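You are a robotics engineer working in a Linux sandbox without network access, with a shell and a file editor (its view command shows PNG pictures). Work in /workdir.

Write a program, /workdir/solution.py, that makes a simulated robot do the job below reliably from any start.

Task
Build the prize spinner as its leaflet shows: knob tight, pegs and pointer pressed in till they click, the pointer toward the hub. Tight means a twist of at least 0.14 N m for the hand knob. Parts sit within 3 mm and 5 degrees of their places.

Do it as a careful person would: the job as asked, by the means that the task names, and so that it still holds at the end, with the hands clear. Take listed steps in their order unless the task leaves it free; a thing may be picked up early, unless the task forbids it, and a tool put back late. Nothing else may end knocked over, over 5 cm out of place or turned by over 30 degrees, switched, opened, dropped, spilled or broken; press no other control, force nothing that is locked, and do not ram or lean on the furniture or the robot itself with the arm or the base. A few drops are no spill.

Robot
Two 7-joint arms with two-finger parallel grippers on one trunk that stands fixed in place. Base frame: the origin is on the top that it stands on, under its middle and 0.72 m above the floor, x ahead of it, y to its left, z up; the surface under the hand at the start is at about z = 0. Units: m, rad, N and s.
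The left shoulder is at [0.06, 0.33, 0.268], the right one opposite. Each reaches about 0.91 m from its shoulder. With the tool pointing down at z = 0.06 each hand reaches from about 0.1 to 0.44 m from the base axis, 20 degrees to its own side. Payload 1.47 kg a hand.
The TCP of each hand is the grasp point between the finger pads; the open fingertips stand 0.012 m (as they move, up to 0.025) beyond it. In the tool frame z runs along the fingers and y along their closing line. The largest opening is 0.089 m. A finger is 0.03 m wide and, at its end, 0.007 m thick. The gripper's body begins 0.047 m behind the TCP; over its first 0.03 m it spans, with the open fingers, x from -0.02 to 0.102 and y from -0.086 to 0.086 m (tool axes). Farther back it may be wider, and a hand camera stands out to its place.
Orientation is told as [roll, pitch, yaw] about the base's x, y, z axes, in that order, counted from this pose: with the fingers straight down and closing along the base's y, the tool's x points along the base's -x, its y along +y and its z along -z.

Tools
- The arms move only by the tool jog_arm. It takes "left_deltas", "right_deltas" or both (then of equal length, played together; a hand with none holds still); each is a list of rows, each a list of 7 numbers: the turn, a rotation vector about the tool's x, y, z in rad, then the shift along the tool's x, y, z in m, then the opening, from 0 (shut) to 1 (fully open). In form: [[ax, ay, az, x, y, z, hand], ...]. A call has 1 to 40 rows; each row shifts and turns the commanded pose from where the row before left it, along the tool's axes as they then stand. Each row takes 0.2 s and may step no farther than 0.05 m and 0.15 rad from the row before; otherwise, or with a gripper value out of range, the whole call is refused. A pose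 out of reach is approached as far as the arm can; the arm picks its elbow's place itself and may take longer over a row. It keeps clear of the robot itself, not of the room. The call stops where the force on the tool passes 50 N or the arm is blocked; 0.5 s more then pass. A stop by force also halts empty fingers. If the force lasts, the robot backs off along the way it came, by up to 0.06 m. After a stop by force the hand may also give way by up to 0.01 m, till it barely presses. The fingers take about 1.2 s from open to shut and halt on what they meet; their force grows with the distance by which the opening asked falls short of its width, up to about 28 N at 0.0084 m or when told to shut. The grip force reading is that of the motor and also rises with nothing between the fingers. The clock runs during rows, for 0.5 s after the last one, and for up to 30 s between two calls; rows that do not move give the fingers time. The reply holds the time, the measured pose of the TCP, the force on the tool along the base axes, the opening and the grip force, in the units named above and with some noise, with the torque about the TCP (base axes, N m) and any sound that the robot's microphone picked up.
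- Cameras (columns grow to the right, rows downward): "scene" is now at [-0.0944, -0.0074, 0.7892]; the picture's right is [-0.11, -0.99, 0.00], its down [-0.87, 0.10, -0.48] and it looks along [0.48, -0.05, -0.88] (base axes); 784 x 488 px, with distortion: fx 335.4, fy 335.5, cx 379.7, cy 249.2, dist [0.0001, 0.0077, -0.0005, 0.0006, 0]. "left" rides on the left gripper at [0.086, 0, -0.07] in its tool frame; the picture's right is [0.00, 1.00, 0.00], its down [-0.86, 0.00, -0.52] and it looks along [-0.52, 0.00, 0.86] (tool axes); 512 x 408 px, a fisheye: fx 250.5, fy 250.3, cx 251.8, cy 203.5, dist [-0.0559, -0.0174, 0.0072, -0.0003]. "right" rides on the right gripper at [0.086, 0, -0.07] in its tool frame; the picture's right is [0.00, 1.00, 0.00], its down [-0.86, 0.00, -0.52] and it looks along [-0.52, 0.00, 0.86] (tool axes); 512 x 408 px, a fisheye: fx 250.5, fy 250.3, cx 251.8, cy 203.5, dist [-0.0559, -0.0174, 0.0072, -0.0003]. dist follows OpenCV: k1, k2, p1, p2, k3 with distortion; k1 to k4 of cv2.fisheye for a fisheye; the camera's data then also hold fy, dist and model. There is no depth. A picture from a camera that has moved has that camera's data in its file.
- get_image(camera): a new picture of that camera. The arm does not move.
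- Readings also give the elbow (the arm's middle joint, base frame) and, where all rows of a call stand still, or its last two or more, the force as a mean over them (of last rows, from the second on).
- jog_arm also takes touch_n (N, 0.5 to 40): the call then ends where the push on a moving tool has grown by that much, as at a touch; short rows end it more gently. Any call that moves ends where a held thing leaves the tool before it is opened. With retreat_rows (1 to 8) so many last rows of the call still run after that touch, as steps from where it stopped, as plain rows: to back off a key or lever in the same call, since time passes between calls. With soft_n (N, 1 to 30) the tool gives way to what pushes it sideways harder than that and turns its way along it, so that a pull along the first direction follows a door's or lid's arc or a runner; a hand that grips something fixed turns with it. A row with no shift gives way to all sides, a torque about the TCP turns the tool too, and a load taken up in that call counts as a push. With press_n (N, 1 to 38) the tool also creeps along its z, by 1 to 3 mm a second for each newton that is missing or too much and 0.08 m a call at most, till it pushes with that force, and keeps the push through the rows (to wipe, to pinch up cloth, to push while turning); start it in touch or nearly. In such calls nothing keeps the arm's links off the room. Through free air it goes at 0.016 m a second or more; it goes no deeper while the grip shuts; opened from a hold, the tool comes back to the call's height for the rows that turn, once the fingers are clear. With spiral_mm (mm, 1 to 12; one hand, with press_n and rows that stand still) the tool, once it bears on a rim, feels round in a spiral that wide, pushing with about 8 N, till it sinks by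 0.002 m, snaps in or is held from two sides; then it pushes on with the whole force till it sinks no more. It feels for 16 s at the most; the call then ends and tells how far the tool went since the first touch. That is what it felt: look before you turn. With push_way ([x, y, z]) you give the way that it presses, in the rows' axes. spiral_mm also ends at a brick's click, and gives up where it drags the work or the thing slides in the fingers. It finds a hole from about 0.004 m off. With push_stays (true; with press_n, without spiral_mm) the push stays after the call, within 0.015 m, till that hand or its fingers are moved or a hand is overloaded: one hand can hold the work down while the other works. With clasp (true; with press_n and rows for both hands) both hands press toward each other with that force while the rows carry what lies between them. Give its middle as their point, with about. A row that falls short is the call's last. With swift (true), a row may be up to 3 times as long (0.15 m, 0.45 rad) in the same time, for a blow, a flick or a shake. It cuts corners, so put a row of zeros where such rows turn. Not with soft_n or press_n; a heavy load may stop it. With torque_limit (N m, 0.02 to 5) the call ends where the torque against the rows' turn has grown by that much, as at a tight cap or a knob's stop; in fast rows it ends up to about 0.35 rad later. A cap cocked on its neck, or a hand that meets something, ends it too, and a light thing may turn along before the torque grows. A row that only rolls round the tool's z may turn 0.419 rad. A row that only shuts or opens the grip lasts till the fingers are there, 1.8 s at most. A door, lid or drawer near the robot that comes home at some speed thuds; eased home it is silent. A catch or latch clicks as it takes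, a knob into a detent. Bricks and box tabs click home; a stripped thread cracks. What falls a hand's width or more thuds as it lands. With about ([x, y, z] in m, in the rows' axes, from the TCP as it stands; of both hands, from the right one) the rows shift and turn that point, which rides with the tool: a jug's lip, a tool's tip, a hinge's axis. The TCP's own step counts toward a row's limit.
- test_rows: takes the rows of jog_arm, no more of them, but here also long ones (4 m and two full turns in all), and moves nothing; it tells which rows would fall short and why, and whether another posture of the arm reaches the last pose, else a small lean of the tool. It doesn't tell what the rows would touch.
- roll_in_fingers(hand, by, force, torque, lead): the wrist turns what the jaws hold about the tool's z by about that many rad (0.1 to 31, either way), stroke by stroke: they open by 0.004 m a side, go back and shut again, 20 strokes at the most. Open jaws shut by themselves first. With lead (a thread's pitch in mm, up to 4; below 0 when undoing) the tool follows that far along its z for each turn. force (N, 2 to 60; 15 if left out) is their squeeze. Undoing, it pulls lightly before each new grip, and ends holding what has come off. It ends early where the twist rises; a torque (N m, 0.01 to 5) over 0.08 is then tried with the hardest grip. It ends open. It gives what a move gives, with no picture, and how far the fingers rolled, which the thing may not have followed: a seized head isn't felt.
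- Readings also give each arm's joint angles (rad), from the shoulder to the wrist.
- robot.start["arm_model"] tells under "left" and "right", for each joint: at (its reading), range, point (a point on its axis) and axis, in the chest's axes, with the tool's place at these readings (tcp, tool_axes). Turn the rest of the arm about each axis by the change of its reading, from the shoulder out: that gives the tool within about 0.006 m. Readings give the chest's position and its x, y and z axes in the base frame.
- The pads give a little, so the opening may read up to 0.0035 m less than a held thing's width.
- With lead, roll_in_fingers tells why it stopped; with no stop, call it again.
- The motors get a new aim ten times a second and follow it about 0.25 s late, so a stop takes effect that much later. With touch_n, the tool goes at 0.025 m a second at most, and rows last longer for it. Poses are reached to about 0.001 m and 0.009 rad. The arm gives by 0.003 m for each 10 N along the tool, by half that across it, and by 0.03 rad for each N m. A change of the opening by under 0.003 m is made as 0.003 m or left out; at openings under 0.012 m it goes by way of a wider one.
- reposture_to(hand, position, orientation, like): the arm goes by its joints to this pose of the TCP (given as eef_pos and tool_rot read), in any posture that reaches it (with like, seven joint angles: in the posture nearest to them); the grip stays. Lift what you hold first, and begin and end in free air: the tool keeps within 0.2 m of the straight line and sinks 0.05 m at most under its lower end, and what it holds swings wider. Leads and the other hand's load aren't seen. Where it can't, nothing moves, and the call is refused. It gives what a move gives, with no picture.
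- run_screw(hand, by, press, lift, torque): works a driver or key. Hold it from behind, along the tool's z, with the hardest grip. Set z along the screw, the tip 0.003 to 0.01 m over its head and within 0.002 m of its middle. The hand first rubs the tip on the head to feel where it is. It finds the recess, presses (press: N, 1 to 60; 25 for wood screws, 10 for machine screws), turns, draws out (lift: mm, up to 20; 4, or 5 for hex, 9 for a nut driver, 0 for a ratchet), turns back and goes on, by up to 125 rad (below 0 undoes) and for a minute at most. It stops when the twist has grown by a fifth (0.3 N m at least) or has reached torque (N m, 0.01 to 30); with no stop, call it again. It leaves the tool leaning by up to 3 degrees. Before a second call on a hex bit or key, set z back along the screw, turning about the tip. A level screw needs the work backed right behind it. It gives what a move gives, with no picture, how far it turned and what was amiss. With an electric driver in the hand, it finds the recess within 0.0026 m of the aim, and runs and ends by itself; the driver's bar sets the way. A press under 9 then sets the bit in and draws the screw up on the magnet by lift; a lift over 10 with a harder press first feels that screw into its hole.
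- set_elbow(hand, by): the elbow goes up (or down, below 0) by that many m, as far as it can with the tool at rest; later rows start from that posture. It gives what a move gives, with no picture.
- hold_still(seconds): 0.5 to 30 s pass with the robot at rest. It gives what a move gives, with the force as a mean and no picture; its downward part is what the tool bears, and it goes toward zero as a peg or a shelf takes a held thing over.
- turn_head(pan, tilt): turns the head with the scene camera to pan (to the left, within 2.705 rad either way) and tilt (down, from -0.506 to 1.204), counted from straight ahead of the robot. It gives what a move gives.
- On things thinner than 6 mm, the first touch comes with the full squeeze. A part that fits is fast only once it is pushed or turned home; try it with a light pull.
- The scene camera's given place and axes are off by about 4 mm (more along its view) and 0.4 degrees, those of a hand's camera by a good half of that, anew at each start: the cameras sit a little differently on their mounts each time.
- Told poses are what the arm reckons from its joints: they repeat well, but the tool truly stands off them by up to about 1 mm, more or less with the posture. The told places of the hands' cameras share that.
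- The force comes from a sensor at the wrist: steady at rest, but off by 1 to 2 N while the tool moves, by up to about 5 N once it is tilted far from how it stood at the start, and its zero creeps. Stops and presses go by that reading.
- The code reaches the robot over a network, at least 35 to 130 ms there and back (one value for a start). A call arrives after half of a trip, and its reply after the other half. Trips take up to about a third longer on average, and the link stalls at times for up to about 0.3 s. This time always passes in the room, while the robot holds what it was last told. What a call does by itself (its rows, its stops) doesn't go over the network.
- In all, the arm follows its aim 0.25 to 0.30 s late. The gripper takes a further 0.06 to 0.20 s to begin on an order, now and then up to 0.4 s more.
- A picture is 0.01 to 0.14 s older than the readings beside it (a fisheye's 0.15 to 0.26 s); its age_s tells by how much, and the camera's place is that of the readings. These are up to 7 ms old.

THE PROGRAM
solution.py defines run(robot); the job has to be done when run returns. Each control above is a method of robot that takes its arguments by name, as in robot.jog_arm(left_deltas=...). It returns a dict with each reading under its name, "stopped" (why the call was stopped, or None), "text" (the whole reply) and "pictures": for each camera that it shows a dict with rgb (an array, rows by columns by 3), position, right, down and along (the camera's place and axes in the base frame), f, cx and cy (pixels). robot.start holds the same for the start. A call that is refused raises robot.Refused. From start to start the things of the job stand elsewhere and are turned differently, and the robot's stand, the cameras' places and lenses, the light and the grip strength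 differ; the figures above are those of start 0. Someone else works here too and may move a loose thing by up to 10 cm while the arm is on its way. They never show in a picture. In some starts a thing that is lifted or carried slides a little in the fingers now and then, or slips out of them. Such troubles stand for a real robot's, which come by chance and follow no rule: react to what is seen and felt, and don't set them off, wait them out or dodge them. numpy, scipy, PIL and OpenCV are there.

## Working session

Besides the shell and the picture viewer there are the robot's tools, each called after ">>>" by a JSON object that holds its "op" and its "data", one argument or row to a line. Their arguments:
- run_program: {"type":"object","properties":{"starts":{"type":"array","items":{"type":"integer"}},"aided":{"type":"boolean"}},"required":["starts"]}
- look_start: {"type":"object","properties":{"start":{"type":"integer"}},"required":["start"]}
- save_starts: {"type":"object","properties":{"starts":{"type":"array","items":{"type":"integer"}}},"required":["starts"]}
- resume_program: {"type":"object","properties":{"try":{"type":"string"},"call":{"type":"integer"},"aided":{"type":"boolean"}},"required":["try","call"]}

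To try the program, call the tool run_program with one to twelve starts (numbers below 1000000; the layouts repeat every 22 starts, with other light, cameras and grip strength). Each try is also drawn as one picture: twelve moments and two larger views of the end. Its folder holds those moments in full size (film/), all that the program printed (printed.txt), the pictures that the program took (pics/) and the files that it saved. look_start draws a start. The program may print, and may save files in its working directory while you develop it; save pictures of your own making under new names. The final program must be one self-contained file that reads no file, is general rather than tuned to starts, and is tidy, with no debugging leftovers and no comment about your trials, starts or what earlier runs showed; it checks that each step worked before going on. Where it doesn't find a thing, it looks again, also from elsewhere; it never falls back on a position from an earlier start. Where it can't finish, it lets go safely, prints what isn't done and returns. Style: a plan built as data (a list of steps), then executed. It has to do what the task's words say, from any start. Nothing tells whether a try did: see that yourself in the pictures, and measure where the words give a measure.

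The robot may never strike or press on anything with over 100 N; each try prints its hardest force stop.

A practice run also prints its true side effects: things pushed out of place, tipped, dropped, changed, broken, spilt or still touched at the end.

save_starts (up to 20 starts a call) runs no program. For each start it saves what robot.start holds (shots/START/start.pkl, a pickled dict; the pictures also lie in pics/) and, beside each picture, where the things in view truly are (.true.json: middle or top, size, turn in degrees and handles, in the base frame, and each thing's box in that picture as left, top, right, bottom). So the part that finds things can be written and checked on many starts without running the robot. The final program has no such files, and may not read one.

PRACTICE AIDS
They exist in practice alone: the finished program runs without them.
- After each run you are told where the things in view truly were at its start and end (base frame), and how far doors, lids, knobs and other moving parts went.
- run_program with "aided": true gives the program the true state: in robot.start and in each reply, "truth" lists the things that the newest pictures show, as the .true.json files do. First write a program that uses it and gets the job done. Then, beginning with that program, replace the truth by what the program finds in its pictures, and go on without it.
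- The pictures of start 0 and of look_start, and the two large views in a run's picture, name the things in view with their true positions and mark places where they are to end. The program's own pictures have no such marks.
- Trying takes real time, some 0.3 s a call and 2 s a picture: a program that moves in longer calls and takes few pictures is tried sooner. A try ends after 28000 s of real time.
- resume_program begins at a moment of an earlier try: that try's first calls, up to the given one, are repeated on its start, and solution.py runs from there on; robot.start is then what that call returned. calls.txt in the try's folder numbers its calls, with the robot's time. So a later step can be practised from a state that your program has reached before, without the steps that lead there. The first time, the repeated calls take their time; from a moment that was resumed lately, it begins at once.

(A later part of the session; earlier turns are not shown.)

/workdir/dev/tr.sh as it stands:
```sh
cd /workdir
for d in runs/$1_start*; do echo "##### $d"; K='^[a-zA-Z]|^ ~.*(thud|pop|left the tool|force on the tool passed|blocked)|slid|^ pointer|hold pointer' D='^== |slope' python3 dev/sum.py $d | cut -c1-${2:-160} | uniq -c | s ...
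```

>>> {"op": "run_program", "data": {
  "starts": [200,201,202,203,204,205,206,207,208,209,210,211]
}}

```text
start 200: the program ran to its end; ended at 1053 s after 621 calls; force stops 0; side effects: none; picture: runs/062_start200/film.png
truly, at the start (base frame, m): spinner plinth middle [0.323, -0.092, 0.055], turned -90.0 degrees; axle collar middle [0.249, 0.313, 0.019], turned -90.0 degrees; thrust bearing middle [0.249, 0.238, 0.017], turned -90.0 degrees; thick washer middle [0.388, -0.41, 0.022], turned -90.0 degrees; painted wheel middle [0.422, 0.261, 0.026], turned -90.0 degrees; wheel peg middle [0.243, -0.237, 0.029], turned 0.0 degrees; wheel peg middle [0.243, -0.295, 0.029], turned 0.0 degrees; wheel peg middle [0.243, -0.353, 0.029], turned 0.0 degrees; wheel peg middle [0.243, -0.411, 0.029], turned 0.0 degrees; wheel peg middle [0.303, -0.237, 0.029], turned 0.0 degrees; wheel peg middle [0.303, -0.295, 0.029], turned 0.0 degrees; wheel peg middle [0.303, -0.353, 0.029], turned 0.0 degrees; wheel peg middle [0.303, -0.411, 0.029], turned 0.0 degrees; hand knob middle [0.388, -0.332, 0.023], turned 0.0 degrees; wheel pointer middle [0.387, -0.252, 0.046], turned -90.0 degrees; spinner board middle [0.364, -0.042, 0.013], turned -90.0 degrees
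truly, at the end (base frame, m): spinner plinth middle [0.323, -0.092, 0.055], turned -90.0 degrees; thick washer middle [0.298, -0.092, 0.088], turned -149.0 degrees; painted wheel middle [0.298, -0.092, 0.072], turned -91.0 degrees; wheel peg middle [0.33, -0.018, 0.076], turned 174.0 degrees; wheel peg middle [0.224, -0.121, 0.075], turned -22.0 degrees; wheel peg middle [0.224, -0.06, 0.076], turned -42.0 degrees; wheel peg middle [0.373, -0.124, 0.075], turned 2.0 degrees; wheel peg middle [0.373, -0.062, 0.076], turned 153.0 degrees; wheel peg middle [0.328, -0.166, 0.075], turned 70.0 degrees; wheel peg middle [0.267, -0.166, 0.075], turned 38.0 degrees; wheel peg middle [0.269, -0.017, 0.076], turned -83.0 degrees; hand knob middle [0.298, -0.092, 0.102], turned 96.0 degrees; wheel pointer middle [0.405, -0.092, 0.056], turned -91.0 degrees; spinner board middle [0.364, -0.042, 0.013], turned -90.0 degrees; leaflet middle [0.632, -0.27, 0.133], turned -90.0 degrees; leaflet middle [0.632, 0.17, 0.133], turned -90.0 degrees

start 201: the program ran to its end; ended at 1039 s after 602 calls; force stops 0; side effects: none; picture: runs/062_start201/film.png
truly, at the start (base frame, m): spinner plinth middle [0.299, -0.072, 0.055], turned -91.0 degrees; axle collar middle [0.229, 0.334, 0.019], turned -91.0 degrees; thrust bearing middle [0.228, 0.259, 0.017], turned -91.0 degrees; thick washer middle [0.359, -0.391, 0.022], turned -91.0 degrees; painted wheel middle [0.402, 0.28, 0.026], turned -91.0 degrees; wheel peg middle [0.217, -0.216, 0.029], turned -1.0 degrees; wheel peg middle [0.216, -0.274, 0.029], turned -1.0 degrees; wheel peg middle [0.215, -0.332, 0.029], turned -1.0 degrees; wheel peg middle [0.214, -0.39, 0.029], turned -1.0 degrees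; wheel peg middle [0.277, -0.217, 0.029], turned -1.0 degrees; wheel peg middle [0.276, -0.275, 0.029], turned -1.0 degrees; wheel peg middle [0.275, -0.333, 0.029], turned -1.0 degrees; wheel peg middle [0.274, -0.391, 0.029], turned -1.0 degrees; hand knob middle [0.36, -0.313, 0.023], turned -1.0 degrees; wheel pointer middle [0.36, -0.233, 0.046], turned -91.0 degrees; spinner board middle [0.339, -0.023, 0.013], turned -91.0 degrees
truly, at the end (base frame, m): spinner plinth middle [0.299, -0.072, 0.055], turned -91.0 degrees; thick washer middle [0.274, -0.071, 0.088], turned -140.0 degrees; painted wheel middle [0.274, -0.071, 0.072], turned -91.0 degrees; wheel peg middle [0.306, 0.002, 0.076], turned 174.0 degrees; wheel peg middle [0.242, -0.145, 0.076], turned 18.0 degrees; wheel peg middle [0.199, -0.101, 0.076], turned -18.0 degrees; wheel peg middle [0.348, -0.103, 0.076], turned -2.0 degrees; wheel peg middle [0.349, -0.042, 0.075], turned 133.0 degrees; wheel peg middle [0.2, -0.039, 0.076], turned -70.0 degrees; wheel peg middle [0.303, -0.146, 0.076], turned 71.0 degrees; wheel peg middle [0.244, 0.004, 0.076], turned -85.0 degrees; hand knob middle [0.274, -0.072, 0.102], turned 97.0 degrees; wheel pointer middle [0.38, -0.073, 0.056], turned -93.0 degrees; spinner board middle [0.339, -0.023, 0.013], turned -91.0 degrees; leaflet middle [0.632, 0.22, 0.133], turned -90.0 degrees; leaflet middle [0.632, -0.22, 0.133], turned -90.0 degrees

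start 202: the program ran to its end; ended at 1153 s after 703 calls; force stops 0; side effects: none; picture: runs/062_start202/film.png
truly, at the start (base frame, m): spinner plinth middle [0.322, -0.085, 0.055], turned -90.0 degrees; axle collar middle [0.246, 0.32, 0.019], turned -90.0 degrees; thrust bearing middle [0.246, 0.245, 0.017], turned -90.0 degrees; thick washer middle [0.388, -0.403, 0.022], turned -90.0 degrees; painted wheel middle [0.419, 0.268, 0.026], turned -90.0 degrees; wheel peg middle [0.242, -0.23, 0.029], turned 0.0 degrees; wheel peg middle [0.243, -0.288, 0.029], turned 0.0 degrees; wheel peg middle [0.243, -0.346, 0.029], turned 0.0 degrees; wheel peg middle [0.243, -0.404, 0.029], turned 0.0 degrees; wheel peg middle [0.302, -0.23, 0.029], turned 0.0 degrees; wheel peg middle [0.303, -0.288, 0.029], turned 0.0 degrees; wheel peg middle [0.303, -0.346, 0.029], turned 0.0 degrees; wheel peg middle [0.303, -0.404, 0.029], turned 0.0 degrees; hand knob middle [0.388, -0.325, 0.023], turned 0.0 degrees; wheel pointer middle [0.386, -0.245, 0.046], turned -90.0 degrees; spinner board middle [0.362, -0.035, 0.013], turned -90.0 degrees
truly, at the end (base frame, m): spinner plinth middle [0.322, -0.088, 0.055], turned -91.0 degrees; thick washer middle [0.297, -0.088, 0.088], turned -148.0 degrees; painted wheel middle [0.297, -0.088, 0.072], turned -91.0 degrees; wheel peg middle [0.329, -0.015, 0.075], turned 176.0 degrees; wheel peg middle [0.372, -0.059, 0.076], turned 157.0 degrees; wheel peg middle [0.223, -0.118, 0.076], turned 18.0 degrees; wheel peg middle [0.371, -0.12, 0.075], turned -8.0 degrees; wheel peg middle [0.268, -0.013, 0.075], turned -118.0 degrees; wheel peg middle [0.265, -0.162, 0.076], turned 22.0 degrees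; wheel peg middle [0.327, -0.163, 0.076], turned 65.0 degrees; wheel peg middle [0.224, -0.056, 0.076], turned -39.0 degrees; hand knob middle [0.297, -0.088, 0.102], turned 95.0 degrees; wheel pointer middle [0.404, -0.09, 0.056], turned -91.0 degrees; spinner board middle [0.362, -0.035, 0.013], turned -90.0 degrees; leaflet middle [0.632, -0.27, 0.133], turned -90.0 degrees; leaflet middle [0.632, 0.17, 0.133], turned -90.0 degrees

start 203: the program ran to its end; ended at 1063 s after 635 calls; force stops 0; side effects: none; picture: runs/062_start203/film.png
truly, at the start (base frame, m): spinner plinth middle [0.302, -0.073, 0.055], turned -88.0 degrees; axle collar middle [0.21, 0.328, 0.019], turned -88.0 degrees; thrust bearing middle [0.213, 0.253, 0.017], turned -88.0 degrees; thick washer middle [0.38, -0.388, 0.022], turned -88.0 degrees; painted wheel middle [0.385, 0.283, 0.026], turned -88.0 degrees; wheel peg middle [0.228, -0.222, 0.029], turned 2.0 degrees; wheel peg middle [0.231, -0.28, 0.029], turned 2.0 degrees; wheel peg middle [0.233, -0.338, 0.029], turned 2.0 degrees; wheel peg middle [0.236, -0.396, 0.029], turned 2.0 degrees; wheel peg middle [0.288, -0.219, 0.029], turned 2.0 degrees; wheel peg middle [0.291, -0.277, 0.029], turned 2.0 degrees; wheel peg middle [0.293, -0.335, 0.029], turned 2.0 degrees; wheel peg middle [0.296, -0.393, 0.029], turned 2.0 degrees; hand knob middle [0.377, -0.31, 0.023], turned 2.0 degrees; wheel pointer middle [0.372, -0.231, 0.046], turned -88.0 degrees; leaflet middle [0.632, -0.22, 0.133], turned -90.0 degrees
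truly, at the end (base frame, m): spinner plinth middle [0.301, -0.073, 0.055], turned -88.0 degrees; thick washer middle [0.276, -0.074, 0.088], turned -157.0 degrees; painted wheel middle [0.276, -0.074, 0.072], turned -88.0 degrees; wheel peg middle [0.244, -0.001, 0.075], turned -135.0 degrees; wheel peg middle [0.203, -0.107, 0.075], turned -22.0 degrees; wheel peg middle [0.248, -0.149, 0.076], turned 42.0 degrees; wheel peg middle [0.351, -0.102, 0.075], turned 146.0 degrees; wheel peg middle [0.35, -0.041, 0.075], turned 162.0 degrees; wheel peg middle [0.201, -0.045, 0.076], turned -66.0 degrees; wheel peg middle [0.309, -0.147, 0.075], turned 66.0 degrees; wheel peg middle [0.305, 0.001, 0.075], turned 110.0 degrees; hand knob middle [0.276, -0.074, 0.102], turned 100.0 degrees; wheel pointer middle [0.382, -0.07, 0.056], turned -87.0 degrees; spinner board middle [0.34, -0.022, 0.013], turned -88.0 degrees; leaflet middle [0.632, 0.22, 0.133], turned -90.0 degrees; leaflet middle [0.632, -0.22, 0.133], turned -90.0 degrees

start 204: the program ran to its end; ended at 1334 s after 877 calls; force stops 0; side effects: none; picture: runs/062_start204/film.png
truly, at the start (base frame, m): spinner plinth middle [0.318, -0.094, 0.055], turned -90.0 degrees; axle collar middle [0.24, 0.31, 0.019], turned -90.0 degrees; thrust bearing middle [0.241, 0.235, 0.017], turned -90.0 degrees; thick washer middle [0.384, -0.412, 0.022], turned -90.0 degrees; painted wheel middle [0.414, 0.259, 0.026], turned -90.0 degrees; wheel peg middle [0.238, -0.24, 0.029], turned 0.0 degrees; wheel peg middle [0.239, -0.298, 0.029], turned 0.0 degrees; wheel peg middle [0.239, -0.356, 0.029], turned 0.0 degrees; wheel peg middle [0.239, -0.414, 0.029], turned 0.0 degrees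; wheel peg middle [0.298, -0.24, 0.029], turned 0.0 degrees; wheel peg middle [0.299, -0.298, 0.029], turned 0.0 degrees; wheel peg middle [0.299, -0.356, 0.029], turned 0.0 degrees; wheel peg middle [0.299, -0.414, 0.029], turned 0.0 degrees; hand knob middle [0.384, -0.334, 0.023], turned 0.0 degrees; wheel pointer middle [0.382, -0.254, 0.046], turned -90.0 degrees; spinner board middle [0.357, -0.044, 0.013], turned -90.0 degrees
truly, at the end (base frame, m): spinner plinth middle [0.317, -0.096, 0.055], turned -90.0 degrees; thick washer middle [0.292, -0.096, 0.088], turned -140.0 degrees; painted wheel middle [0.292, -0.095, 0.072], turned -91.0 degrees; wheel peg middle [0.218, -0.125, 0.076], turned -41.0 degrees; wheel peg middle [0.26, -0.169, 0.076], turned 23.0 degrees; wheel peg middle [0.262, -0.021, 0.075], turned -91.0 degrees; wheel peg middle [0.367, -0.127, 0.076], turned 21.0 degrees; wheel peg middle [0.367, -0.066, 0.076], turned 154.0 degrees; wheel peg middle [0.322, -0.17, 0.075], turned 71.0 degrees; wheel peg middle [0.218, -0.064, 0.076], turned -49.0 degrees; wheel peg middle [0.324, -0.021, 0.075], turned -128.0 degrees; hand knob middle [0.292, -0.096, 0.102], turned 95.0 degrees; wheel pointer middle [0.398, -0.095, 0.056], turned -92.0 degrees; spinner board middle [0.358, -0.045, 0.013], turned -90.0 degrees; leaflet middle [0.632, -0.27, 0.133], turned -90.0 degrees; leaflet middle [0.632, 0.17, 0.133], turned -90.0 degrees

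start 205: the program ran to its end; ended at 978 s after 594 calls; force stops 0; side effects: none; picture: runs/062_start205/film.png
truly, at the start (base frame, m): spinner plinth middle [0.305, -0.073, 0.055], turned -92.0 degrees; axle collar middle [0.241, 0.334, 0.019], turned -92.0 degrees; thrust bearing middle [0.239, 0.259, 0.017], turned -92.0 degrees; thick washer middle [0.361, -0.392, 0.022], turned -92.0 degrees; painted wheel middle [0.412, 0.277, 0.026], turned -92.0 degrees; wheel peg middle [0.221, -0.216, 0.029], turned -2.0 degrees; wheel peg middle [0.22, -0.274, 0.029], turned -2.0 degrees; wheel peg middle [0.218, -0.332, 0.029], turned -2.0 degrees; wheel peg middle [0.216, -0.39, 0.029], turned -2.0 degrees; wheel peg middle [0.281, -0.217, 0.029], turned -2.0 degrees; wheel peg middle [0.28, -0.275, 0.029], turned -2.0 degrees; wheel peg middle [0.278, -0.333, 0.029], turned -2.0 degrees; wheel peg middle [0.276, -0.391, 0.029], turned -2.0 degrees; hand knob middle [0.363, -0.314, 0.023], turned -2.0 degrees; wheel pointer middle [0.364, -0.234, 0.046], turned -92.0 degrees; spinner board middle [0.346, -0.024, 0.013], turned -92.0 degrees
truly, at the end (base frame, m): spinner plinth middle [0.305, -0.074, 0.055], turned -91.0 degrees; thick washer middle [0.28, -0.073, 0.088], turned -150.0 degrees; painted wheel middle [0.28, -0.073, 0.072], turned -92.0 degrees; wheel peg middle [0.313, 0.001, 0.076], turned 172.0 degrees; wheel peg middle [0.247, -0.146, 0.076], turned 20.0 degrees; wheel peg middle [0.205, -0.101, 0.075], turned -22.0 degrees; wheel peg middle [0.354, -0.106, 0.076], turned 20.0 degrees; wheel peg middle [0.355, -0.044, 0.076], turned 131.0 degrees; wheel peg middle [0.252, 0.003, 0.075], turned -115.0 degrees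; wheel peg middle [0.308, -0.148, 0.076], turned 67.0 degrees; wheel peg middle [0.207, -0.04, 0.075], turned -39.0 degrees; hand knob middle [0.28, -0.073, 0.102], turned 96.0 degrees; wheel pointer middle [0.386, -0.075, 0.056], turned -92.0 degrees; spinner board middle [0.346, -0.024, 0.013], turned -92.0 degrees; leaflet middle [0.632, 0.22, 0.133], turned -90.0 degrees; leaflet middle [0.632, -0.22, 0.133], turned -90.0 degrees

start 206: the program ran to its end; ended at 1039 s after 628 calls; force stops 0; side effects: none; picture: runs/062_start206/film.png
truly, at the start (base frame, m): spinner plinth middle [0.31, -0.084, 0.055], turned -90.0 degrees; axle collar middle [0.233, 0.32, 0.019], turned -90.0 degrees; thrust bearing middle [0.233, 0.245, 0.017], turned -90.0 degrees; thick washer middle [0.376, -0.402, 0.022], turned -90.0 degrees; painted wheel middle [0.406, 0.269, 0.026], turned -90.0 degrees; wheel peg middle [0.23, -0.23, 0.029], turned 0.0 degrees; wheel peg middle [0.231, -0.288, 0.029], turned 0.0 degrees; wheel peg middle [0.231, -0.346, 0.029], turned 0.0 degrees; wheel peg middle [0.231, -0.404, 0.029], turned 0.0 degrees; wheel peg middle [0.29, -0.23, 0.029], turned 0.0 degrees; wheel peg middle [0.291, -0.288, 0.029], turned 0.0 degrees; wheel peg middle [0.291, -0.346, 0.029], turned 0.0 degrees; wheel peg middle [0.291, -0.404, 0.029], turned 0.0 degrees; hand knob middle [0.376, -0.324, 0.023], turned 0.0 degrees; wheel pointer middle [0.374, -0.244, 0.046], turned -90.0 degrees; spinner board middle [0.35, -0.034, 0.013], turned -90.0 degrees
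truly, at the end (base frame, m): spinner plinth middle [0.31, -0.085, 0.055], turned -90.0 degrees; thick washer middle [0.285, -0.085, 0.088], turned -147.0 degrees; painted wheel middle [0.285, -0.085, 0.072], turned -91.0 degrees; wheel peg middle [0.212, -0.052, 0.075], turned -93.0 degrees; wheel peg middle [0.21, -0.114, 0.075], turned -25.0 degrees; wheel peg middle [0.36, -0.056, 0.076], turned 173.0 degrees; wheel peg middle [0.359, -0.117, 0.075], turned 9.0 degrees; wheel peg middle [0.318, -0.011, 0.076], turned -163.0 degrees; wheel peg middle [0.253, -0.158, 0.076], turned 21.0 degrees; wheel peg middle [0.314, -0.16, 0.076], turned 80.0 degrees; wheel peg middle [0.256, -0.01, 0.075], turned -85.0 degrees; hand knob middle [0.285, -0.085, 0.102], turned 97.0 degrees; wheel pointer middle [0.392, -0.085, 0.056], turned -89.0 degrees; spinner board middle [0.35, -0.034, 0.013], turned -90.0 degrees; leaflet middle [0.63, -0.285, 0.133], turned -90.0 degrees; leaflet middle [0.632, 0.17, 0.133], turned -90.0 degrees

start 207: the program ran to its end; ended at 1161 s after 694 calls; force stops 0; side effects: none; picture: runs/062_start207/film.png
truly, at the start (base frame, m): spinner plinth middle [0.314, -0.082, 0.055], turned -90.0 degrees; axle collar middle [0.237, 0.323, 0.019], turned -90.0 degrees; thrust bearing middle [0.237, 0.248, 0.017], turned -90.0 degrees; thick washer middle [0.381, -0.4, 0.022], turned -90.0 degrees; painted wheel middle [0.41, 0.272, 0.026], turned -90.0 degrees; wheel peg middle [0.235, -0.227, 0.029], turned 0.0 degrees; wheel peg middle [0.236, -0.285, 0.029], turned 0.0 degrees; wheel peg middle [0.236, -0.343, 0.029], turned 0.0 degrees; wheel peg middle [0.236, -0.401, 0.029], turned 0.0 degrees; wheel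 peg middle [0.295, -0.227, 0.029], turned 0.0 degrees; wheel peg middle [0.296, -0.285, 0.029], turned 0.0 degrees; wheel peg middle [0.296, -0.343, 0.029], turned 0.0 degrees; wheel peg middle [0.296, -0.401, 0.029], turned 0.0 degrees; hand knob middle [0.381, -0.322, 0.023], turned 0.0 degrees; wheel pointer middle [0.379, -0.242, 0.046], turned -90.0 degrees; leaflet middle [0.632, 0.17, 0.133], turned -90.0 degrees
truly, at the end (base frame, m): spinner plinth middle [0.314, -0.082, 0.055], turned -90.0 degrees; thick washer middle [0.29, -0.081, 0.088], turned -145.0 degrees; painted wheel middle [0.29, -0.081, 0.072], turned -89.0 degrees; wheel peg middle [0.258, -0.008, 0.075], turned -138.0 degrees; wheel peg middle [0.215, -0.052, 0.076], turned -66.0 degrees; wheel peg middle [0.26, -0.156, 0.077], turned 65.0 degrees; wheel peg middle [0.364, -0.111, 0.075], turned 116.0 degrees; wheel peg middle [0.319, -0.006, 0.076], turned -160.0 degrees; wheel peg middle [0.216, -0.113, 0.076], turned -19.0 degrees; wheel peg middle [0.321, -0.155, 0.076], turned 73.0 degrees; wheel peg middle [0.364, -0.049, 0.076], turned -171.0 degrees; hand knob middle [0.289, -0.082, 0.102], turned 81.0 degrees; wheel pointer middle [0.396, -0.082, 0.056], turned -88.0 degrees; spinner board middle [0.354, -0.032, 0.013], turned -90.0 degrees; leaflet middle [0.632, -0.27, 0.133], turned -90.0 degrees; leaflet middle [0.632, 0.17, 0.133], turned -90.0 degrees

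start 208: the program ran to its end; ended at 1165 s after 663 calls; force stops 0; side effects: none; picture: runs/062_start208/film.png
truly, at the start (base frame, m): spinner plinth middle [0.317, -0.091, 0.055], turned -91.0 degrees; axle collar middle [0.25, 0.315, 0.019], turned -91.0 degrees; thrust bearing middle [0.248, 0.24, 0.017], turned -91.0 degrees; thick washer middle [0.375, -0.41, 0.022], turned -91.0 degrees; painted wheel middle [0.421, 0.26, 0.026], turned -91.0 degrees; wheel peg middle [0.234, -0.235, 0.029], turned -1.0 degrees; wheel peg middle [0.233, -0.293, 0.029], turned -1.0 degrees; wheel peg middle [0.231, -0.351, 0.029], turned -1.0 degrees; wheel peg middle [0.23, -0.409, 0.029], turned -1.0 degrees; wheel peg middle [0.294, -0.236, 0.029], turned -1.0 degrees; wheel peg middle [0.293, -0.294, 0.029], turned -1.0 degrees; wheel peg middle [0.291, -0.352, 0.029], turned -1.0 degrees; wheel peg middle [0.29, -0.41, 0.029], turned -1.0 degrees; hand knob middle [0.377, -0.332, 0.023], turned -1.0 degrees; wheel pointer middle [0.377, -0.252, 0.046], turned -91.0 degrees; leaflet middle [0.632, 0.17, 0.133], turned -90.0 degrees
truly, at the end (base frame, m): spinner plinth middle [0.316, -0.093, 0.055], turned -91.0 degrees; thick washer middle [0.292, -0.092, 0.088], turned -158.0 degrees; painted wheel middle [0.292, -0.092, 0.072], turned -91.0 degrees; wheel peg middle [0.365, -0.124, 0.076], turned 85.0 degrees; wheel peg middle [0.218, -0.059, 0.075], turned -70.0 degrees; wheel peg middle [0.324, -0.018, 0.075], turned -140.0 degrees; wheel peg middle [0.367, -0.063, 0.075], turned -171.0 degrees; wheel peg middle [0.217, -0.12, 0.076], turned -33.0 degrees; wheel peg middle [0.32, -0.166, 0.076], turned 67.0 degrees; wheel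 peg middle [0.259, -0.165, 0.076], turned 50.0 degrees; wheel peg middle [0.263, -0.016, 0.076], turned -83.0 degrees; hand knob middle [0.291, -0.092, 0.102], turned 93.0 degrees; wheel pointer middle [0.398, -0.094, 0.056], turned -93.0 degrees; spinner board middle [0.358, -0.042, 0.013], turned -91.0 degrees; leaflet middle [0.632, -0.27, 0.133], turned -90.0 degrees; leaflet middle [0.632, 0.17, 0.133], turned -90.0 degrees

start 209: the program ran to its end; ended at 1100 s after 623 calls; force stops 1, the hardest at 54 N; side effects: none; picture: runs/062_start209/film.png
truly, at the start (base frame, m): spinner plinth middle [0.309, -0.078, 0.055], turned -87.0 degrees; axle collar middle [0.213, 0.323, 0.019], turned -87.0 degrees; thrust bearing middle [0.216, 0.248, 0.017], turned -87.0 degrees; thick washer middle [0.39, -0.392, 0.022], turned -87.0 degrees; painted wheel middle [0.388, 0.28, 0.026], turned -87.0 degrees; wheel peg middle [0.236, -0.227, 0.029], turned 3.0 degrees; wheel peg middle [0.239, -0.285, 0.029], turned 3.0 degrees; wheel peg middle [0.242, -0.343, 0.029], turned 3.0 degrees; wheel peg middle [0.245, -0.4, 0.029], turned 3.0 degrees; wheel peg middle [0.296, -0.224, 0.029], turned 3.0 degrees; wheel peg middle [0.299, -0.282, 0.029], turned 3.0 degrees; wheel peg middle [0.302, -0.339, 0.029], turned 3.0 degrees; wheel peg middle [0.305, -0.397, 0.029], turned 3.0 degrees; hand knob middle [0.386, -0.314, 0.023], turned 3.0 degrees; wheel pointer middle [0.38, -0.234, 0.046], turned -87.0 degrees; spinner board middle [0.346, -0.026, 0.013], turned -87.0 degrees
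truly, at the end (base frame, m): spinner plinth middle [0.307, -0.077, 0.055], turned -87.0 degrees; thick washer middle [0.282, -0.078, 0.088], turned -151.0 degrees; painted wheel middle [0.282, -0.078, 0.072], turned -88.0 degrees; wheel peg middle [0.207, -0.05, 0.075], turned -86.0 degrees; wheel peg middle [0.254, -0.153, 0.075], turned 24.0 degrees; wheel peg middle [0.209, -0.111, 0.076], turned -2.0 degrees; wheel peg middle [0.358, -0.106, 0.076], turned 53.0 degrees; wheel peg middle [0.311, -0.003, 0.076], turned -161.0 degrees; wheel peg middle [0.249, -0.005, 0.076], turned -109.0 degrees; wheel peg middle [0.316, -0.151, 0.075], turned 85.0 degrees; wheel peg middle [0.356, -0.045, 0.075], turned -170.0 degrees; hand knob middle [0.282, -0.078, 0.102], turned 84.0 degrees; wheel pointer middle [0.389, -0.073, 0.056], turned -88.0 degrees; spinner board middle [0.346, -0.026, 0.013], turned -87.0 degrees; leaflet middle [0.632, 0.22, 0.133], turned -90.0 degrees; leaflet middle [0.632, -0.22, 0.133], turned -90.0 degrees

start 210: the program ran to its end; ended at 1233 s after 743 calls; force stops 0; side effects: none; picture: runs/062_start210/film.png
truly, at the start (base frame, m): spinner plinth middle [0.297, -0.074, 0.055], turned -89.0 degrees; axle collar middle [0.215, 0.33, 0.019], turned -89.0 degrees; thrust bearing middle [0.216, 0.255, 0.017], turned -89.0 degrees; thick washer middle [0.368, -0.391, 0.022], turned -89.0 degrees; painted wheel middle [0.389, 0.281, 0.026], turned -89.0 degrees; wheel peg middle [0.22, -0.22, 0.029], turned 1.0 degrees; wheel peg middle [0.221, -0.278, 0.029], turned 1.0 degrees; wheel peg middle [0.222, -0.336, 0.029], turned 1.0 degrees; wheel peg middle [0.223, -0.394, 0.029], turned 1.0 degrees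; wheel peg middle [0.28, -0.219, 0.029], turned 1.0 degrees; wheel peg middle [0.281, -0.277, 0.029], turned 1.0 degrees; wheel peg middle [0.282, -0.335, 0.029], turned 1.0 degrees; wheel peg middle [0.283, -0.393, 0.029], turned 1.0 degrees; hand knob middle [0.366, -0.313, 0.023], turned 1.0 degrees; wheel pointer middle [0.363, -0.233, 0.046], turned -89.0 degrees; spinner board middle [0.336, -0.023, 0.013], turned -89.0 degrees
truly, at the end (base frame, m): spinner plinth middle [0.297, -0.074, 0.055], turned -89.0 degrees; thick washer middle [0.272, -0.075, 0.088], turned -144.0 degrees; painted wheel middle [0.271, -0.075, 0.072], turned -88.0 degrees; wheel peg middle [0.3, 0.0, 0.075], turned 177.0 degrees; wheel peg middle [0.196, -0.046, 0.076], turned -66.0 degrees; wheel peg middle [0.238, -0.001, 0.076], turned -110.0 degrees; wheel peg middle [0.197, -0.108, 0.076], turned -110.0 degrees; wheel peg middle [0.347, -0.103, 0.075], turned 98.0 degrees; wheel peg middle [0.243, -0.15, 0.076], turned 22.0 degrees; wheel peg middle [0.304, -0.148, 0.075], turned 73.0 degrees; wheel peg middle [0.345, -0.042, 0.075], turned -170.0 degrees; hand knob middle [0.272, -0.075, 0.102], turned 45.0 degrees; wheel pointer middle [0.378, -0.073, 0.056], turned -87.0 degrees; spinner board middle [0.336, -0.024, 0.013], turned -89.0 degrees; leaflet middle [0.625, -0.342, 0.133], turned -90.0 degrees; leaflet middle [0.632, 0.17, 0.133], turned -90.0 degrees

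start 211: the program ran to its end; ended at 1090 s after 660 calls; force stops 0; side effects: none; picture: runs/062_start211/film.png
truly, at the start (base frame, m): spinner plinth middle [0.318, -0.079, 0.055], turned -91.0 degrees; axle collar middle [0.249, 0.327, 0.019], turned -91.0 degrees; thrust bearing middle [0.248, 0.252, 0.017], turned -91.0 degrees; thick washer middle [0.379, -0.398, 0.022], turned -91.0 degrees; painted wheel middle [0.421, 0.273, 0.026], turned -91.0 degrees; wheel peg middle [0.236, -0.223, 0.029], turned -1.0 degrees; wheel peg middle [0.236, -0.281, 0.029], turned -1.0 degrees; wheel peg middle [0.235, -0.339, 0.029], turned -1.0 degrees; wheel peg middle [0.234, -0.397, 0.029], turned -1.0 degrees; wheel peg middle [0.296, -0.223, 0.029], turned -1.0 degrees; wheel peg middle [0.296, -0.281, 0.029], turned -1.0 degrees; wheel peg middle [0.295, -0.339, 0.029], turned -1.0 degrees; wheel peg middle [0.294, -0.397, 0.029], turned -1.0 degrees; hand knob middle [0.38, -0.32, 0.023], turned -1.0 degrees; wheel pointer middle [0.38, -0.24, 0.046], turned -91.0 degrees; spinner board middle [0.359, -0.029, 0.013], turned -91.0 degrees
truly, at the end (base frame, m): spinner plinth middle [0.318, -0.079, 0.055], turned -91.0 degrees; thick washer middle [0.293, -0.079, 0.088], turned -144.0 degrees; painted wheel middle [0.293, -0.079, 0.072], turned -91.0 degrees; wheel peg middle [0.325, -0.005, 0.076], turned 173.0 degrees; wheel peg middle [0.261, -0.153, 0.076], turned 21.0 degrees; wheel peg middle [0.219, -0.108, 0.075], turned -21.0 degrees; wheel peg middle [0.367, -0.111, 0.075], turned -6.0 degrees; wheel peg middle [0.368, -0.049, 0.075], turned 142.0 degrees; wheel peg middle [0.219, -0.047, 0.075], turned -68.0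 degrees; wheel peg middle [0.323, -0.154, 0.076], turned 69.0 degrees; wheel peg middle [0.263, -0.004, 0.075], turned -84.0 degrees; hand knob middle [0.293, -0.079, 0.102], turned 39.0 degrees; wheel pointer middle [0.4, -0.08, 0.056], turned -91.0 degrees; spinner board middle [0.359, -0.029, 0.013], turned -91.0 degrees; leaflet middle [0.632, -0.27, 0.133], turned -90.0 degrees; leaflet middle [0.632, 0.17, 0.133], turned -90.0 degrees
```

```bash
cd /workdir && cp -r src src_v8 && sh dev/tr.sh 062 200 14; for d in runs/062_start*; do echo $d $(grep -c "heard: snap" $d/printed.txt) $(grep -i "twist" $d/printed.txt | tail -1); done; ls runs/062_start200 | grep -v "pkl\|state"
```

```text
##### runs/062_start200
 hold pointer [1.81 -0.03 -0.35] [0.48 -1.63 1.61] sup 0.84 tenon [-0.34 -0.05 -0.01] 0.74
 pointer [-0.19 0.39 0.] 0.95 92
The spinner is built.
##### runs/062_start201
 hold pointer [3.53 -0.38 0.07] [0.32 -3.01 2.21] sup 0.79 tenon [0.09 0.04 0.00] 0.55
press in the pointer: the pointer missed its socket
 hold pointer [-3.20 -0.31 0.05] [-0.08 2.53 1.15] sup 0.79 tenon [0.12 0.01 -0.00] 0.77
 pointer [-0.56 -0.37 0.] 0.92 92
The spinner is built.
##### runs/062_start202
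   > <slid? 1.67 0.71>
 hold pointer [3.83 0.40 0.10] [0.4 -3.59 2.35] sup 0.78 tenon [0.21 0.03 0.01] 0.61
press in the pointer: the pointer missed its socket
 hold pointer [-4.34 -0.60 0.14] [-0.44 3.34 -1.46] sup 0.75 tenon [-0.21 -0.07 0.01] 0.69
 pointer [-0.31 -0.17 0.] 0.90 92
The spinner is built.
##### runs/062_start203
 ~ 439 jog_arm ['heard: thud', 'stopped in row 6 (right hand): the held thing left the tool; the commanded pose is now the measured one']
press in peg 6: the peg slipped out of the fingers
 hold pointer [0.26 -0.66 -0.22] [-0.63 -0.53 1.88] sup 0.79 tenon [0.23 0.08 0.00] 0.79
 pointer [-0.99 -0.13 0.] 0.88 94
The spinner is built.
##### runs/062_start204
press in peg 6: the peg does not find its hole
 hold pointer [3.80 0.10 0.09] [0.44 -2.99 3.03] sup 0.81 tenon [0.02 0.04 0.00] 0.67
press in the pointer: the pointer missed its socket
 hold pointer [-0.79 -0.02 0.00] [0.03 0.38 -0.45] sup 0.79 tenon [-0.45 -0.15 0.00] 0.61
 pointer [-0.28 -0.78 0.] 0.92 92
The spinner is built.
##### runs/062_start205
   > <slid? -0.01 0.42>
   > <slid? 1.56 0.68>
 hold pointer [2.87 0.10 0.00] [0.24 -1.92 1.91] sup 0.80 tenon [-0.52 -0.07 -0.01] 0.73
 pointer [-0.67 0.40 0.] 0.93 92
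The spinner is built.
##### runs/062_start206
 hold pointer [0.28 -0.16 -0.22] [-0.00 0.34 0.91] sup 0.80 tenon [-0.22 -0.12 0.00] 0.71
 pointer [-0.66 -0.23 0.] 0.93 93
The spinner is built.
##### runs/062_start207
 hold pointer [0.77 -0.61 0.] [-0.51 0.01 0.71] sup 0.79 tenon [-0.15 -0.06 0.00] 0.80
 pointer [-0.19 0.89 0.] 0.87 93
The spinner is built.
##### runs/062_start208
 ~ 34 jog_arm ['stopped in row 9 (left hand): the held thing left the tool; the commanded pose is now the measured one']
put the collar on the axle: the collar slipped out of the fingers
 ~ 268 jog_arm ['heard: thud', 'stopped in row 7 (right hand): the held thing left the tool; the commanded pose is now the measured one']
press in peg 2: the peg slipped out of the fingers
 ~ 284 jog_arm ['stopped in row 1 (right hand): the held thing left the tool; the commanded pose is now the measured one']
press in peg 2: the right hand cannot reach [0.36 -0.25 0.08]
   > <slid? 1.83 0.79>
 hold pointer [-0.15 -0.95 -0.17] [-0.04 -0.20 3.45] sup 0.72 tenon [0.05 -0.13 0.00] 0.63
 pointer [-0.52 -0.24 0.] 0.90 92
The spinner is built.
##### runs/062_start209
press in peg 8: the right hand cannot reach [0.38 -0.25 0.08]
look again: the right hand cannot reach [0.38 -0.24 0.16]
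 ~ 486 jog_arm ['stops so far: 1, the hardest at 54 N', 'stopped in row 3 (right hand): the force on the tool passed its limit at 54 N (the readings are from after the stop); the commanded pose is now
press in peg 8: the right arm was stopped: stopped in row 3 (right hand): the force on the tool passed its limit at 54 N (the readings are from after the stop); the commanded pose is now the measured 
 hold pointer [1.74 0.16 -0.34] [0.93 -1.67 1.64] sup 0.84 tenon [-0.21 -0.05 -0.00] 0.65
 pointer [-0.49 0.12 0.] 0.92 94
The spinner is built.
##### runs/062_start210
 hold pointer [5.55 0.48 0.23] [1.21 -4.65 3.72] sup 0.75 tenon [0.26 0.07 0.02] 0.52
press in the pointer: the pointer missed its socket
 hold pointer [-4.66 -0.43 0.15] [-0.25 4.22 -4.26] sup 0.79 tenon [-0.48 -0.05 0.03] 0.71
 pointer [-0.54 0.46 0.] 0.91 92
The spinner is built.
##### runs/062_start211
 hold pointer [0.93 -0.61 -0.26] [0.23 -0.92 1.79] sup 0.86 tenon [-0.22 -0.05 -0.00] 0.72
 pointer [0.09 1.06 0.] 0.94 92
The spinner is built.
runs/062_start200 9 twist 0.22999999999999998 149.3695815249374 -0.02
runs/062_start201 9 twist 0.21 157.50667084121605 0.0
runs/062_start202 9 twist 0.22 150.80191871867996 0.0
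runs/062_start203 9 twist 0.22 155.04255124992554 0.0
runs/062_start204 9 twist 0.21 153.32290436841564 0.01
runs/062_start205 9 twist 0.2 144.72913905004594 0.0
runs/062_start206 9 twist 0.22 156.70395696828015 0.0
runs/062_start207 9 twist 0.19 140.3173640275386 -0.03
runs/062_start208 9 twist 0.22 155.21426670094002 0.0
runs/062_start209 9 twist 0.23 140.48885029384988 0.0
runs/062_start210 9 twist 0.22999999999999998 154.87049202386152 0.01
runs/062_start211 9 twist 0.18000000000000002 141.40598383828717 -0.01
calls.txt
film
film.png
pics
printed.txt
solution.py
```

```bash
cd /workdir && awk '/== press in peg 8/,/== turn the wheel on after peg 8/' runs/062_start209/printed.txt | grep -v "push z\|survey" | cut -c1-330 | head -60; echo; awk '/== press in peg 2/,/== turn the wheel on after peg 2/' runs/062_start208/printed.txt | grep -v "push z\|survey" | cut -c1-330 | head -60
```

```text
== press in peg 8 (call 469, look 82, t 802)
    found toppled peg [(363.0, -252.7, 24.0, 0.54, 82), (399.4, -50.3, 47.5, 0.51, 98)]
    found toppled peg [(399.7, -250.9, 32.6, 0.46, 90)]
    found pointer [(388.1, -234.0, 14.0, 0.89)]
   grasp: 9 free 0
   resync right [1.847  2.7265 5.9644] [0.0069 0.0023 0.0076]
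press in peg 8: the right hand cannot reach [ 0.381 -0.252  0.083]
   resync right [-2.6 -2.  -6.1] [-0.0038 -0.0042 -0.005 ]
look again: the right hand cannot reach [ 0.383 -0.249  0.16 ]
    found toppled peg [(362.2, -252.8, 25.0, 0.57, 88), (402.3, -395.5, 25.1, 0.56, 93), (394.7, -54.7, 42.2, 0.53, 81)]
    found toppled peg [(373.7, -227.2, 32.9, 0.55, 99), (398.5, -250.6, 31.6, 0.52, 88)]
    found pointer [(388.6, -234.2, 14.0, 0.92)]
   grasp: 9 free 1
   ~ 486 jog_arm ['stops so far: 1, the hardest at 54 N', 'stopped in row 3 (right hand): the force on the tool passed its limit at 54 N (the readings are from after the stop); the commanded pose is now the measured one']
press in peg 8: the right arm was stopped: stopped in row 3 (right hand): the force on the tool passed its limit at 54 N (the readings are from after the stop); the commanded pose is now the measured one
   ~ 487 jog_arm ['stops so far: 1, the hardest at 54 N']
   ~ 488 jog_arm ['stops so far: 1, the hardest at 54 N']
   ~ 489 jog_arm ['stops so far: 1, the hardest at 54 N']
   follow [282.9435 -77.6476  61.3691] yaw -41.74 tilt 0.03 sup 0.95 134
   plinth yaw 2.14
   ~ 491 jog_arm ['stops so far: 1, the hardest at 54 N']
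    found toppled peg [(360.3, -252.8, 31.2, 0.53, 94), (399.5, -48.6, 50.7, 0.51, 107)]
   ~ 493 jog_arm ['stops so far: 1, the hardest at 54 N']
    found peg [(375.7, -241.9, 22.0, 0.74)]
    found pointer [(388.5, -234.0, 14.0, 0.94)]
   grasp: 2 free 2
   ~ 495 jog_arm ['stops so far: 1, the hardest at 54 N']
   ~ 496 jog_arm ['stops so far: 1, the hardest at 54 N']
   ~ 498 jog_arm ['stops so far: 1, the hardest at 54 N']
   ~ 499 jog_arm ['stops so far: 1, the hardest at 54 N']
   ~ 501 jog_arm ['stops so far: 1, the hardest at 54 N']
    found peg [(246.3, -400.1, 14.0, 1.0)]
    found toppled peg [(247.6, -399.6, 53.0, 0.81, 177), (362.1, -257.5, 31.3, 0.59, 94), (333.2, -144.6, 45.0, 0.57, 93)]
   ~ 503 jog_arm ['stops so far: 1, the hardest at 54 N']
   ~ 505 jog_arm ['stops so far: 1, the hardest at 54 N']
   ~ 507 jog_arm ['stops so far: 1, the hardest at 54 N']
    found toppled peg [(393.8, -219.6, 32.4, 0.66, 87)]
   ~ 509 jog_arm ['stops so far: 1, the hardest at 54 N']
   ~ 511 jog_arm ['stops so far: 1, the hardest at 54 N']
    found toppled peg [(392.9, -86.9, 43.8, 0.56, 90)]
   ~ 513 jog_arm ['stops so far: 1, the hardest at 54 N']
    found toppled peg [(398.5, -77.9, 67.5, 0.58, 176), (371.6, -74.5, 44.0, 0.56, 95)]
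   grasp: 7 free 7
   ~ 515 jog_arm ['stops so far: 1, the hardest at 54 N']
   ~ 516 jog_arm ['stops so far: 1, the hardest at 54 N']
   measured [397.021  -76.6432  55.3823] tilt 171 way 129 sup 0.29
   grasp: 1 free 7
   ~ 518 jog_arm ['stops so far: 1, the hardest at 54 N']
   ~ 519 jog_arm ['stops so far: 1, the hardest at 54 N']
   ~ 520 jog_arm ['stops so far: 1, the hardest at 54 N']
   measured [385.3819 -73.6114  45.2554] tilt 95 way 3 sup 0.35
   ~ 522 jog_arm ['stops so far: 1, the hardest at 54 N']
   ~ 523 jog_arm ['stops so far: 1, the hardest at 54 N']
    found peg [(244.9, -400.8, 14.0, 0.98)]
    found toppled peg [(228.3, -413.5, 25.8, 0.71, 75), (369.6, -100.3, 72.3, 0.6, 93), (421.0, -144.8, 47.4, 0.52, 121)]
   ~ 525 jog_arm ['stops so far: 1, the hardest at 54 N']
   ~ 527 jog_arm ['stops so far: 1, the hardest at 54 N']
   ~ 529 jog_arm ['stops so far: 1, the hardest at 54 N']
    found peg [(247.2, -400.0, 14.0, 1.0)]
    found peg [(247.2, -400.0, 14.0, 1.0)]

== press in peg 2 (call 257, look 57, t 523)
    found peg [(291.6, -352.0, 14.0, 1.0)]
    found peg [(290.4, -410.3, 14.0, 1.0), (230.0, -409.2, 14.0, 1.0), (231.3, -350.8, 14.0, 1.0), (291.6, -352.0, 14.0, 1.0), (232.5, -292.7, 14.0, 1.0)]
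   grasp: 36 free 0
    found peg [(291.9, -351.4, 14.0, 1.0)]
   foot [ 291.554  -351.8977   14.7861]
    found peg [(291.9, -351.4, 14.0, 1.0)]
   grasp: 36 free 0
  gripped 0.012 [ 0.5411 -0.2922 -0.7073]
   centred by 0.8605335963277616
   ~ 268 jog_arm ['heard: thud', 'stopped in row 7 (right hand): the held thing left the tool; the commanded pose is now the measured one']
press in peg 2: the peg slipped out of the fingers
   follow [291.6298 -91.968   59.876 ] yaw 43.57 tilt 0.09 sup 0.92 199
   plinth yaw -1.81
    found peg [(305.0, -273.5, 14.0, 1.0), (232.0, -293.0, 14.0, 1.0), (233.3, -234.8, 14.0, 1.0), (293.6, -236.0, 14.0, 1.0)]
    found toppled peg [(292.9, -238.6, 53.1, 0.87, 175), (303.2, -273.9, 51.7, 0.86, 176), (234.5, -292.3, 52.8, 0.86, 174), (234.2, -235.4, 52.2, 0.75, 179), (389.9, -238.4, 30.4, 0.7, 88), (367.6, -281.6, 31.4, 0.6, 89), (388.6, -255.4, 33.0, 0.6, 108)]
    found toppled peg [(367.8, -282.2, 28.1, 0.54, 86)]
    found peg [(300.5, -273.4, 14.0, 1.0), (296.5, -238.2, 22.0, 1.0)]
    found pointer [(383.2, -253.3, 14.0, 0.84)]
   grasp: 0 free 0
   grasp: 0 free 0
    found peg [(369.9, -259.2, 22.0, 0.73)]
    found peg [(301.4, -271.8, 14.0, 1.0), (296.4, -238.7, 22.0, 0.95)]
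    found pointer [(383.6, -252.9, 14.0, 0.89)]
   grasp: 2 free 1
    found toppled peg [(355.6, -254.2, 34.1, 0.5, 93)]
    found peg [(301.4, -271.8, 14.0, 1.0), (296.4, -238.7, 22.0, 0.95)]
    found pointer [(383.6, -252.9, 14.0, 0.88)]
   grasp: 9 free 1
   resync right [ 8.2139  4.4374 16.5793] [ 0.02   -0.0356  0.0028]
   ~ 284 jog_arm ['stopped in row 1 (right hand): the held thing left the tool; the commanded pose is now the measured one']
press in peg 2: the right hand cannot reach [ 0.366 -0.255  0.084]
   follow [291.5624 -91.8073  59.8804] yaw 43.58 tilt 0.07 sup 0.93 199
   plinth yaw -1.79
    found peg [(305.3, -273.6, 14.0, 1.0), (232.3, -293.1, 14.0, 1.0), (233.6, -234.7, 14.0, 1.0), (293.9, -236.0, 14.0, 1.0)]
    found toppled peg [(303.5, -273.9, 52.8, 0.89, 177), (293.2, -238.4, 51.7, 0.85, 173), (236.2, -237.0, 53.2, 0.8, 174), (235.6, -292.1, 52.4, 0.8, 172), (354.4, -239.0, 28.1, 0.65, 83), (367.5, -281.5, 31.7, 0.6, 88), (402.6, -74.1, 40.3, 0.57, 81)]
    found toppled peg [(368.4, -282.4, 29.8, 0.56, 86)]
    found peg [(300.9, -273.4, 14.0, 1.0), (296.4, -238.2, 22.0, 1.0)]
    found pointer [(383.7, -253.6, 14.0, 0.9)]
   grasp: 0 free 2
   grasp: 0 free 2
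    found peg [(290.7, -410.4, 14.0, 1.0), (231.5, -350.6, 14.0, 1.0), (230.3, -408.9, 14.0, 1.0), (232.7, -292.5, 14.0, 1.0), (305.4, -268.8, 14.0, 1.0), (294.0, -235.2, 14.0, 1.0), (233.7, -234.1, 14.0, 1.0)]
    found toppled peg [(290.4, -409.5, 51.5, 1.0, 178), (233.1, -407.9, 52.9, 0.87, 172), (234.3, -295.4, 52.4, 0.78, 171), (234.4, -353.0, 52.1, 0.76, 170), (305.0, -272.0, 52.0, 0.75, 172), (368.8, -237.8, 29.8, 0.54, 77), (389.7, -269.0, 30.4, 0.51, 87)]
    found toppled peg [(367.9, -282.4, 28.1, 0.56, 83)]
    found peg [(300.6, -272.3, 14.0, 0.98), (296.2, -238.1, 22.0, 1.0)]
    found pointer [(383.5, -253.2, 14.0, 0.9)]
   grasp: 0 free 5
   grasp: 0 free 5
    found peg [(370.1, -260.5, 22.0, 0.81)]
    found peg [(300.8, -271.6, 14.0, 1.0), (296.5, -238.7, 22.0, 0.92)]
    found pointer [(383.7, -253.2, 14.0, 0.93)]
   grasp: 2 free 6
    found peg [(294.0, -236.2, 14.0, 1.0), (304.5, -274.9, 14.0, 1.0), (233.7, -234.7, 14.0, 1.0)]
    found toppled peg [(294.5, -236.6, 52.6, 1.0, 176), (304.5, -272.5, 53.4, 0.9, 175), (235.0, -235.2, 52.7, 0.78, 178), (375.5, -224.9, 32.8, 0.51, 94)]
    found toppled peg [(367.3, -281.8, 29.6, 0.49, 86)]
    found peg [(300.4, -273.1, 14.0, 1.0), (296.3, -237.9, 22.0, 1.0)]
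    found pointer [(383.4, -253.4, 14.0, 0.79)]
   grasp: 0 free 7
   grasp: 0 free 7
    found toppled peg [(395.8, -94.7, 66.2, 0.56, 179)]
```

```bash
cd /workdir && awk '/== press in peg 2/,/== turn the wheel on after peg 2/' runs/062_start208/printed.txt | grep -v "push z\|survey" | cut -c1-230 | sed -n 61,100p; grep "^== " runs/062_start208/printed.txt; cat dev/shop.py; cat dev/x13.py
```

```text
    found peg [(302.3, -274.5, 14.0, 1.0), (293.8, -236.2, 14.0, 1.0), (232.1, -293.3, 14.0, 1.0), (289.8, -411.6, 14.0, 1.0), (230.8, -351.7, 14.0, 0.98), (229.5, -410.3, 14.0, 0.96), (233.4, -235.0, 14.0, 0.9)]
    found toppled peg [(215.2, -426.8, 26.3, 0.83, 81), (303.1, -274.5, 52.8, 0.79, 179), (294.9, -236.4, 52.8, 0.78, 179), (230.8, -351.6, 51.6, 0.7, 172)]
    found peg [(304.3, -271.3, 14.0, 1.0)]
    found peg [(304.3, -271.3, 14.0, 1.0), (233.8, -234.8, 14.0, 1.0), (294.0, -235.8, 14.0, 1.0), (232.4, -292.9, 14.0, 1.0)]
   grasp: 30 free 9
    found peg [(304.7, -272.9, 22.0, 1.0)]
   foot [ 304.4673 -273.5675   22.9982]
    found peg [(304.7, -272.9, 22.0, 1.0)]
   grasp: 36 free 9
  gripped 0.012 [-0.0056  0.1566  0.0927]
   centred by 0.03280051201287604
   hold peg [-0.1415  0.     -0.0285] [-0.     -0.5089 -0.    ] sup 0.79 43 tw 0.10
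   follow [291.3916 -91.392   59.9524] yaw 43.58 tilt 0.03 sup 0.83 48
   rim [ 0.0262 -0.0483  0.0042] sup 1.00 24
  try 0 aim -0.02 at -0.35 out -0.88 F 1.4
   slope 0.38
   ~ 343 jog_arm ['heard: snap']
== turn the wheel on after peg 2 (call 345, look 83, t 715)
== set up the left camera (call 0, look 0, t 0)
== find the plinth (call 10, look 5, t 12)
== put the collar on the axle (call 12, look 6, t 16)
== put the bearing on the axle (call 87, look 22, t 134)
== put the wheel on the axle (call 114, look 28, t 172)
== set up the right camera (call 142, look 34, t 212)
== put the washer on the axle (call 151, look 38, t 227)
== screw the knob tight (call 178, look 44, t 261)
== press in peg 1 (call 217, look 50, t 464)
== turn the wheel on after peg 1 (call 253, look 56, t 518)
== press in peg 2 (call 257, look 57, t 523)
== turn the wheel on after peg 2 (call 345, look 83, t 715)
== press in peg 3 (call 349, look 84, t 720)
== turn the wheel on after peg 3 (call 383, look 89, t 768)
== press in peg 4 (call 387, look 90, t 773)
== turn the wheel on after peg 4 (call 423, look 95, t 823)
== press in peg 5 (call 427, look 96, t 828)
== turn the wheel on after peg 5 (call 461, look 101, t 880)
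== press in peg 6 (call 465, look 102, t 885)
== turn the wheel on after peg 6 (call 526, look 110, t 967)
== press in peg 7 (call 530, look 111, t 973)
== turn the wheel on after peg 7 (call 566, look 116, t 1029)
== press in peg 8 (call 570, look 117, t 1034)
== turn the wheel on after peg 8 (call 597, look 121, t 1075)
== check the pegs (call 601, look 122, t 1081)
== press in the pointer (call 603, look 123, t 1084)
== have the spinner back in its place (call 659, look 129, t 1157)
== look the spinner over (call 659, look 129, t 1157)
== clear the hand away (call 662, look 130, t 1161)
# offline workshop from a state file
exec(open('/workdir/dev/off.py').read())
for f in ('d_hands','e_work'): exec(open(f'/workdir/src/{f}.py').read())
def mkshop(run,step):
    st=eval(open(f'/workdir/runs/{run}/state{step:02d}.txt').read())
    P=lambda p: None if p is None else Pose(np.array(p[0]),np.array(p[1]))
    shop=Workshop.__new__(Workshop); parts={p.name:p for p in (COLLAR,BEARING,WHEEL,WASHER,KNOB)}
    shop.plinth,shop.wheel,shop.stack,shop.pegged=P(st['plinth']),P(st['wheel']),[parts[n] for n in st['stack']],set(st['pegged'])
    shop.height_error=st['other']['height_error']; shop.failed_grasps=0; shop.sighted={}; shop.proud=None
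    st2=eval(open(sorted(glob.glob(f'/workdir/runs/{run}/state0[02].txt'))[-1]).read()) if glob.glob(f'/workdir/runs/{run}/state0[02].txt') else st
    pl=P(st2['plinth']); shop.board=Pose(level(pl.place(BOARD_MIDDLE))+UP*BOARD).spun(pl.yaw); w=st2['sighted'].get('wheel')
    shop.loose_wheel=Pose(np.array([0,0,-1.]) if not w else np.array(w[0] if len(w[0])==3 else w[0][0]))
    shop.hands={}
    for side,h in st['hands'].items():
        hand=Hand.__new__(Hand); hand.side=side; hand.sign=1 if side=='left' else -1; hand.shoulder=np.array([.06,.33*hand.sign,.268]); hand.mount=np.array(h['mount']); hand.load=None; hand.middles=h['middles']
        shop.hands[side]=hand
    return shop
def slook(shop,run,n):
    f=glob.glob(f'/workdir/runs/{run}/look{n:03d}_*.pkl')[0]
    return loadview(f,shop.hands['left' if 'left' in f.split('/')[-1] else 'right'].mount)
def tr(v,name): return [(*np.round(np.array(t['centre'])*1000).astype(int).tolist(),t['tilt']) for t in v.truth if name in t['name']]
exec(open('/workdir/dev/x11.py').read().split("if __name__")[0])
def show(run,step,n,name,place=None,reach=.22,kinds=(0,1)):
    shop=mkshop(run,step); v=slook(shop,run,n); part=PARTS[name]; out=[]
    for k in kinds:
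        f,txt=quiet(shop.loose,v,[part,TOPPLED[part]][k],v.camera.at if place is None else np.array(place)*MM,reach); out.append(f); print(n,txt.strip()[:170] or '-')
    return shop,v,out
def pair(run,step,n,m,name,place):
    shop,v,(f,)=show(run,step,n,name,place,.025,(1,)); w=slook(shop,run,m)
    for p in f[:2]:
        r,txt=quiet(shop.measure,v,w,TOPPLED[PARTS[name]],p); print('    ->',txt.strip().split('\n')[-1])
if __name__=='__main__':
    for n in (22,34): show('058_start2',3,n,'bearing',kinds=(1,))
    pair('058_start2',3,22,34,'bearing',(233,219,0)); pair('058_start2',3,23,24,'bearing',(378,215,0)); pair('058_start2',3,32,33,'bearing',(378,215,0))
    show('058_start3',8,65,'peg',kinds=(1,))
    for n,m in ((66,68),(69,71),(72,73)): pair('058_start3',8,n,m,'peg',(335,-243,0))
```

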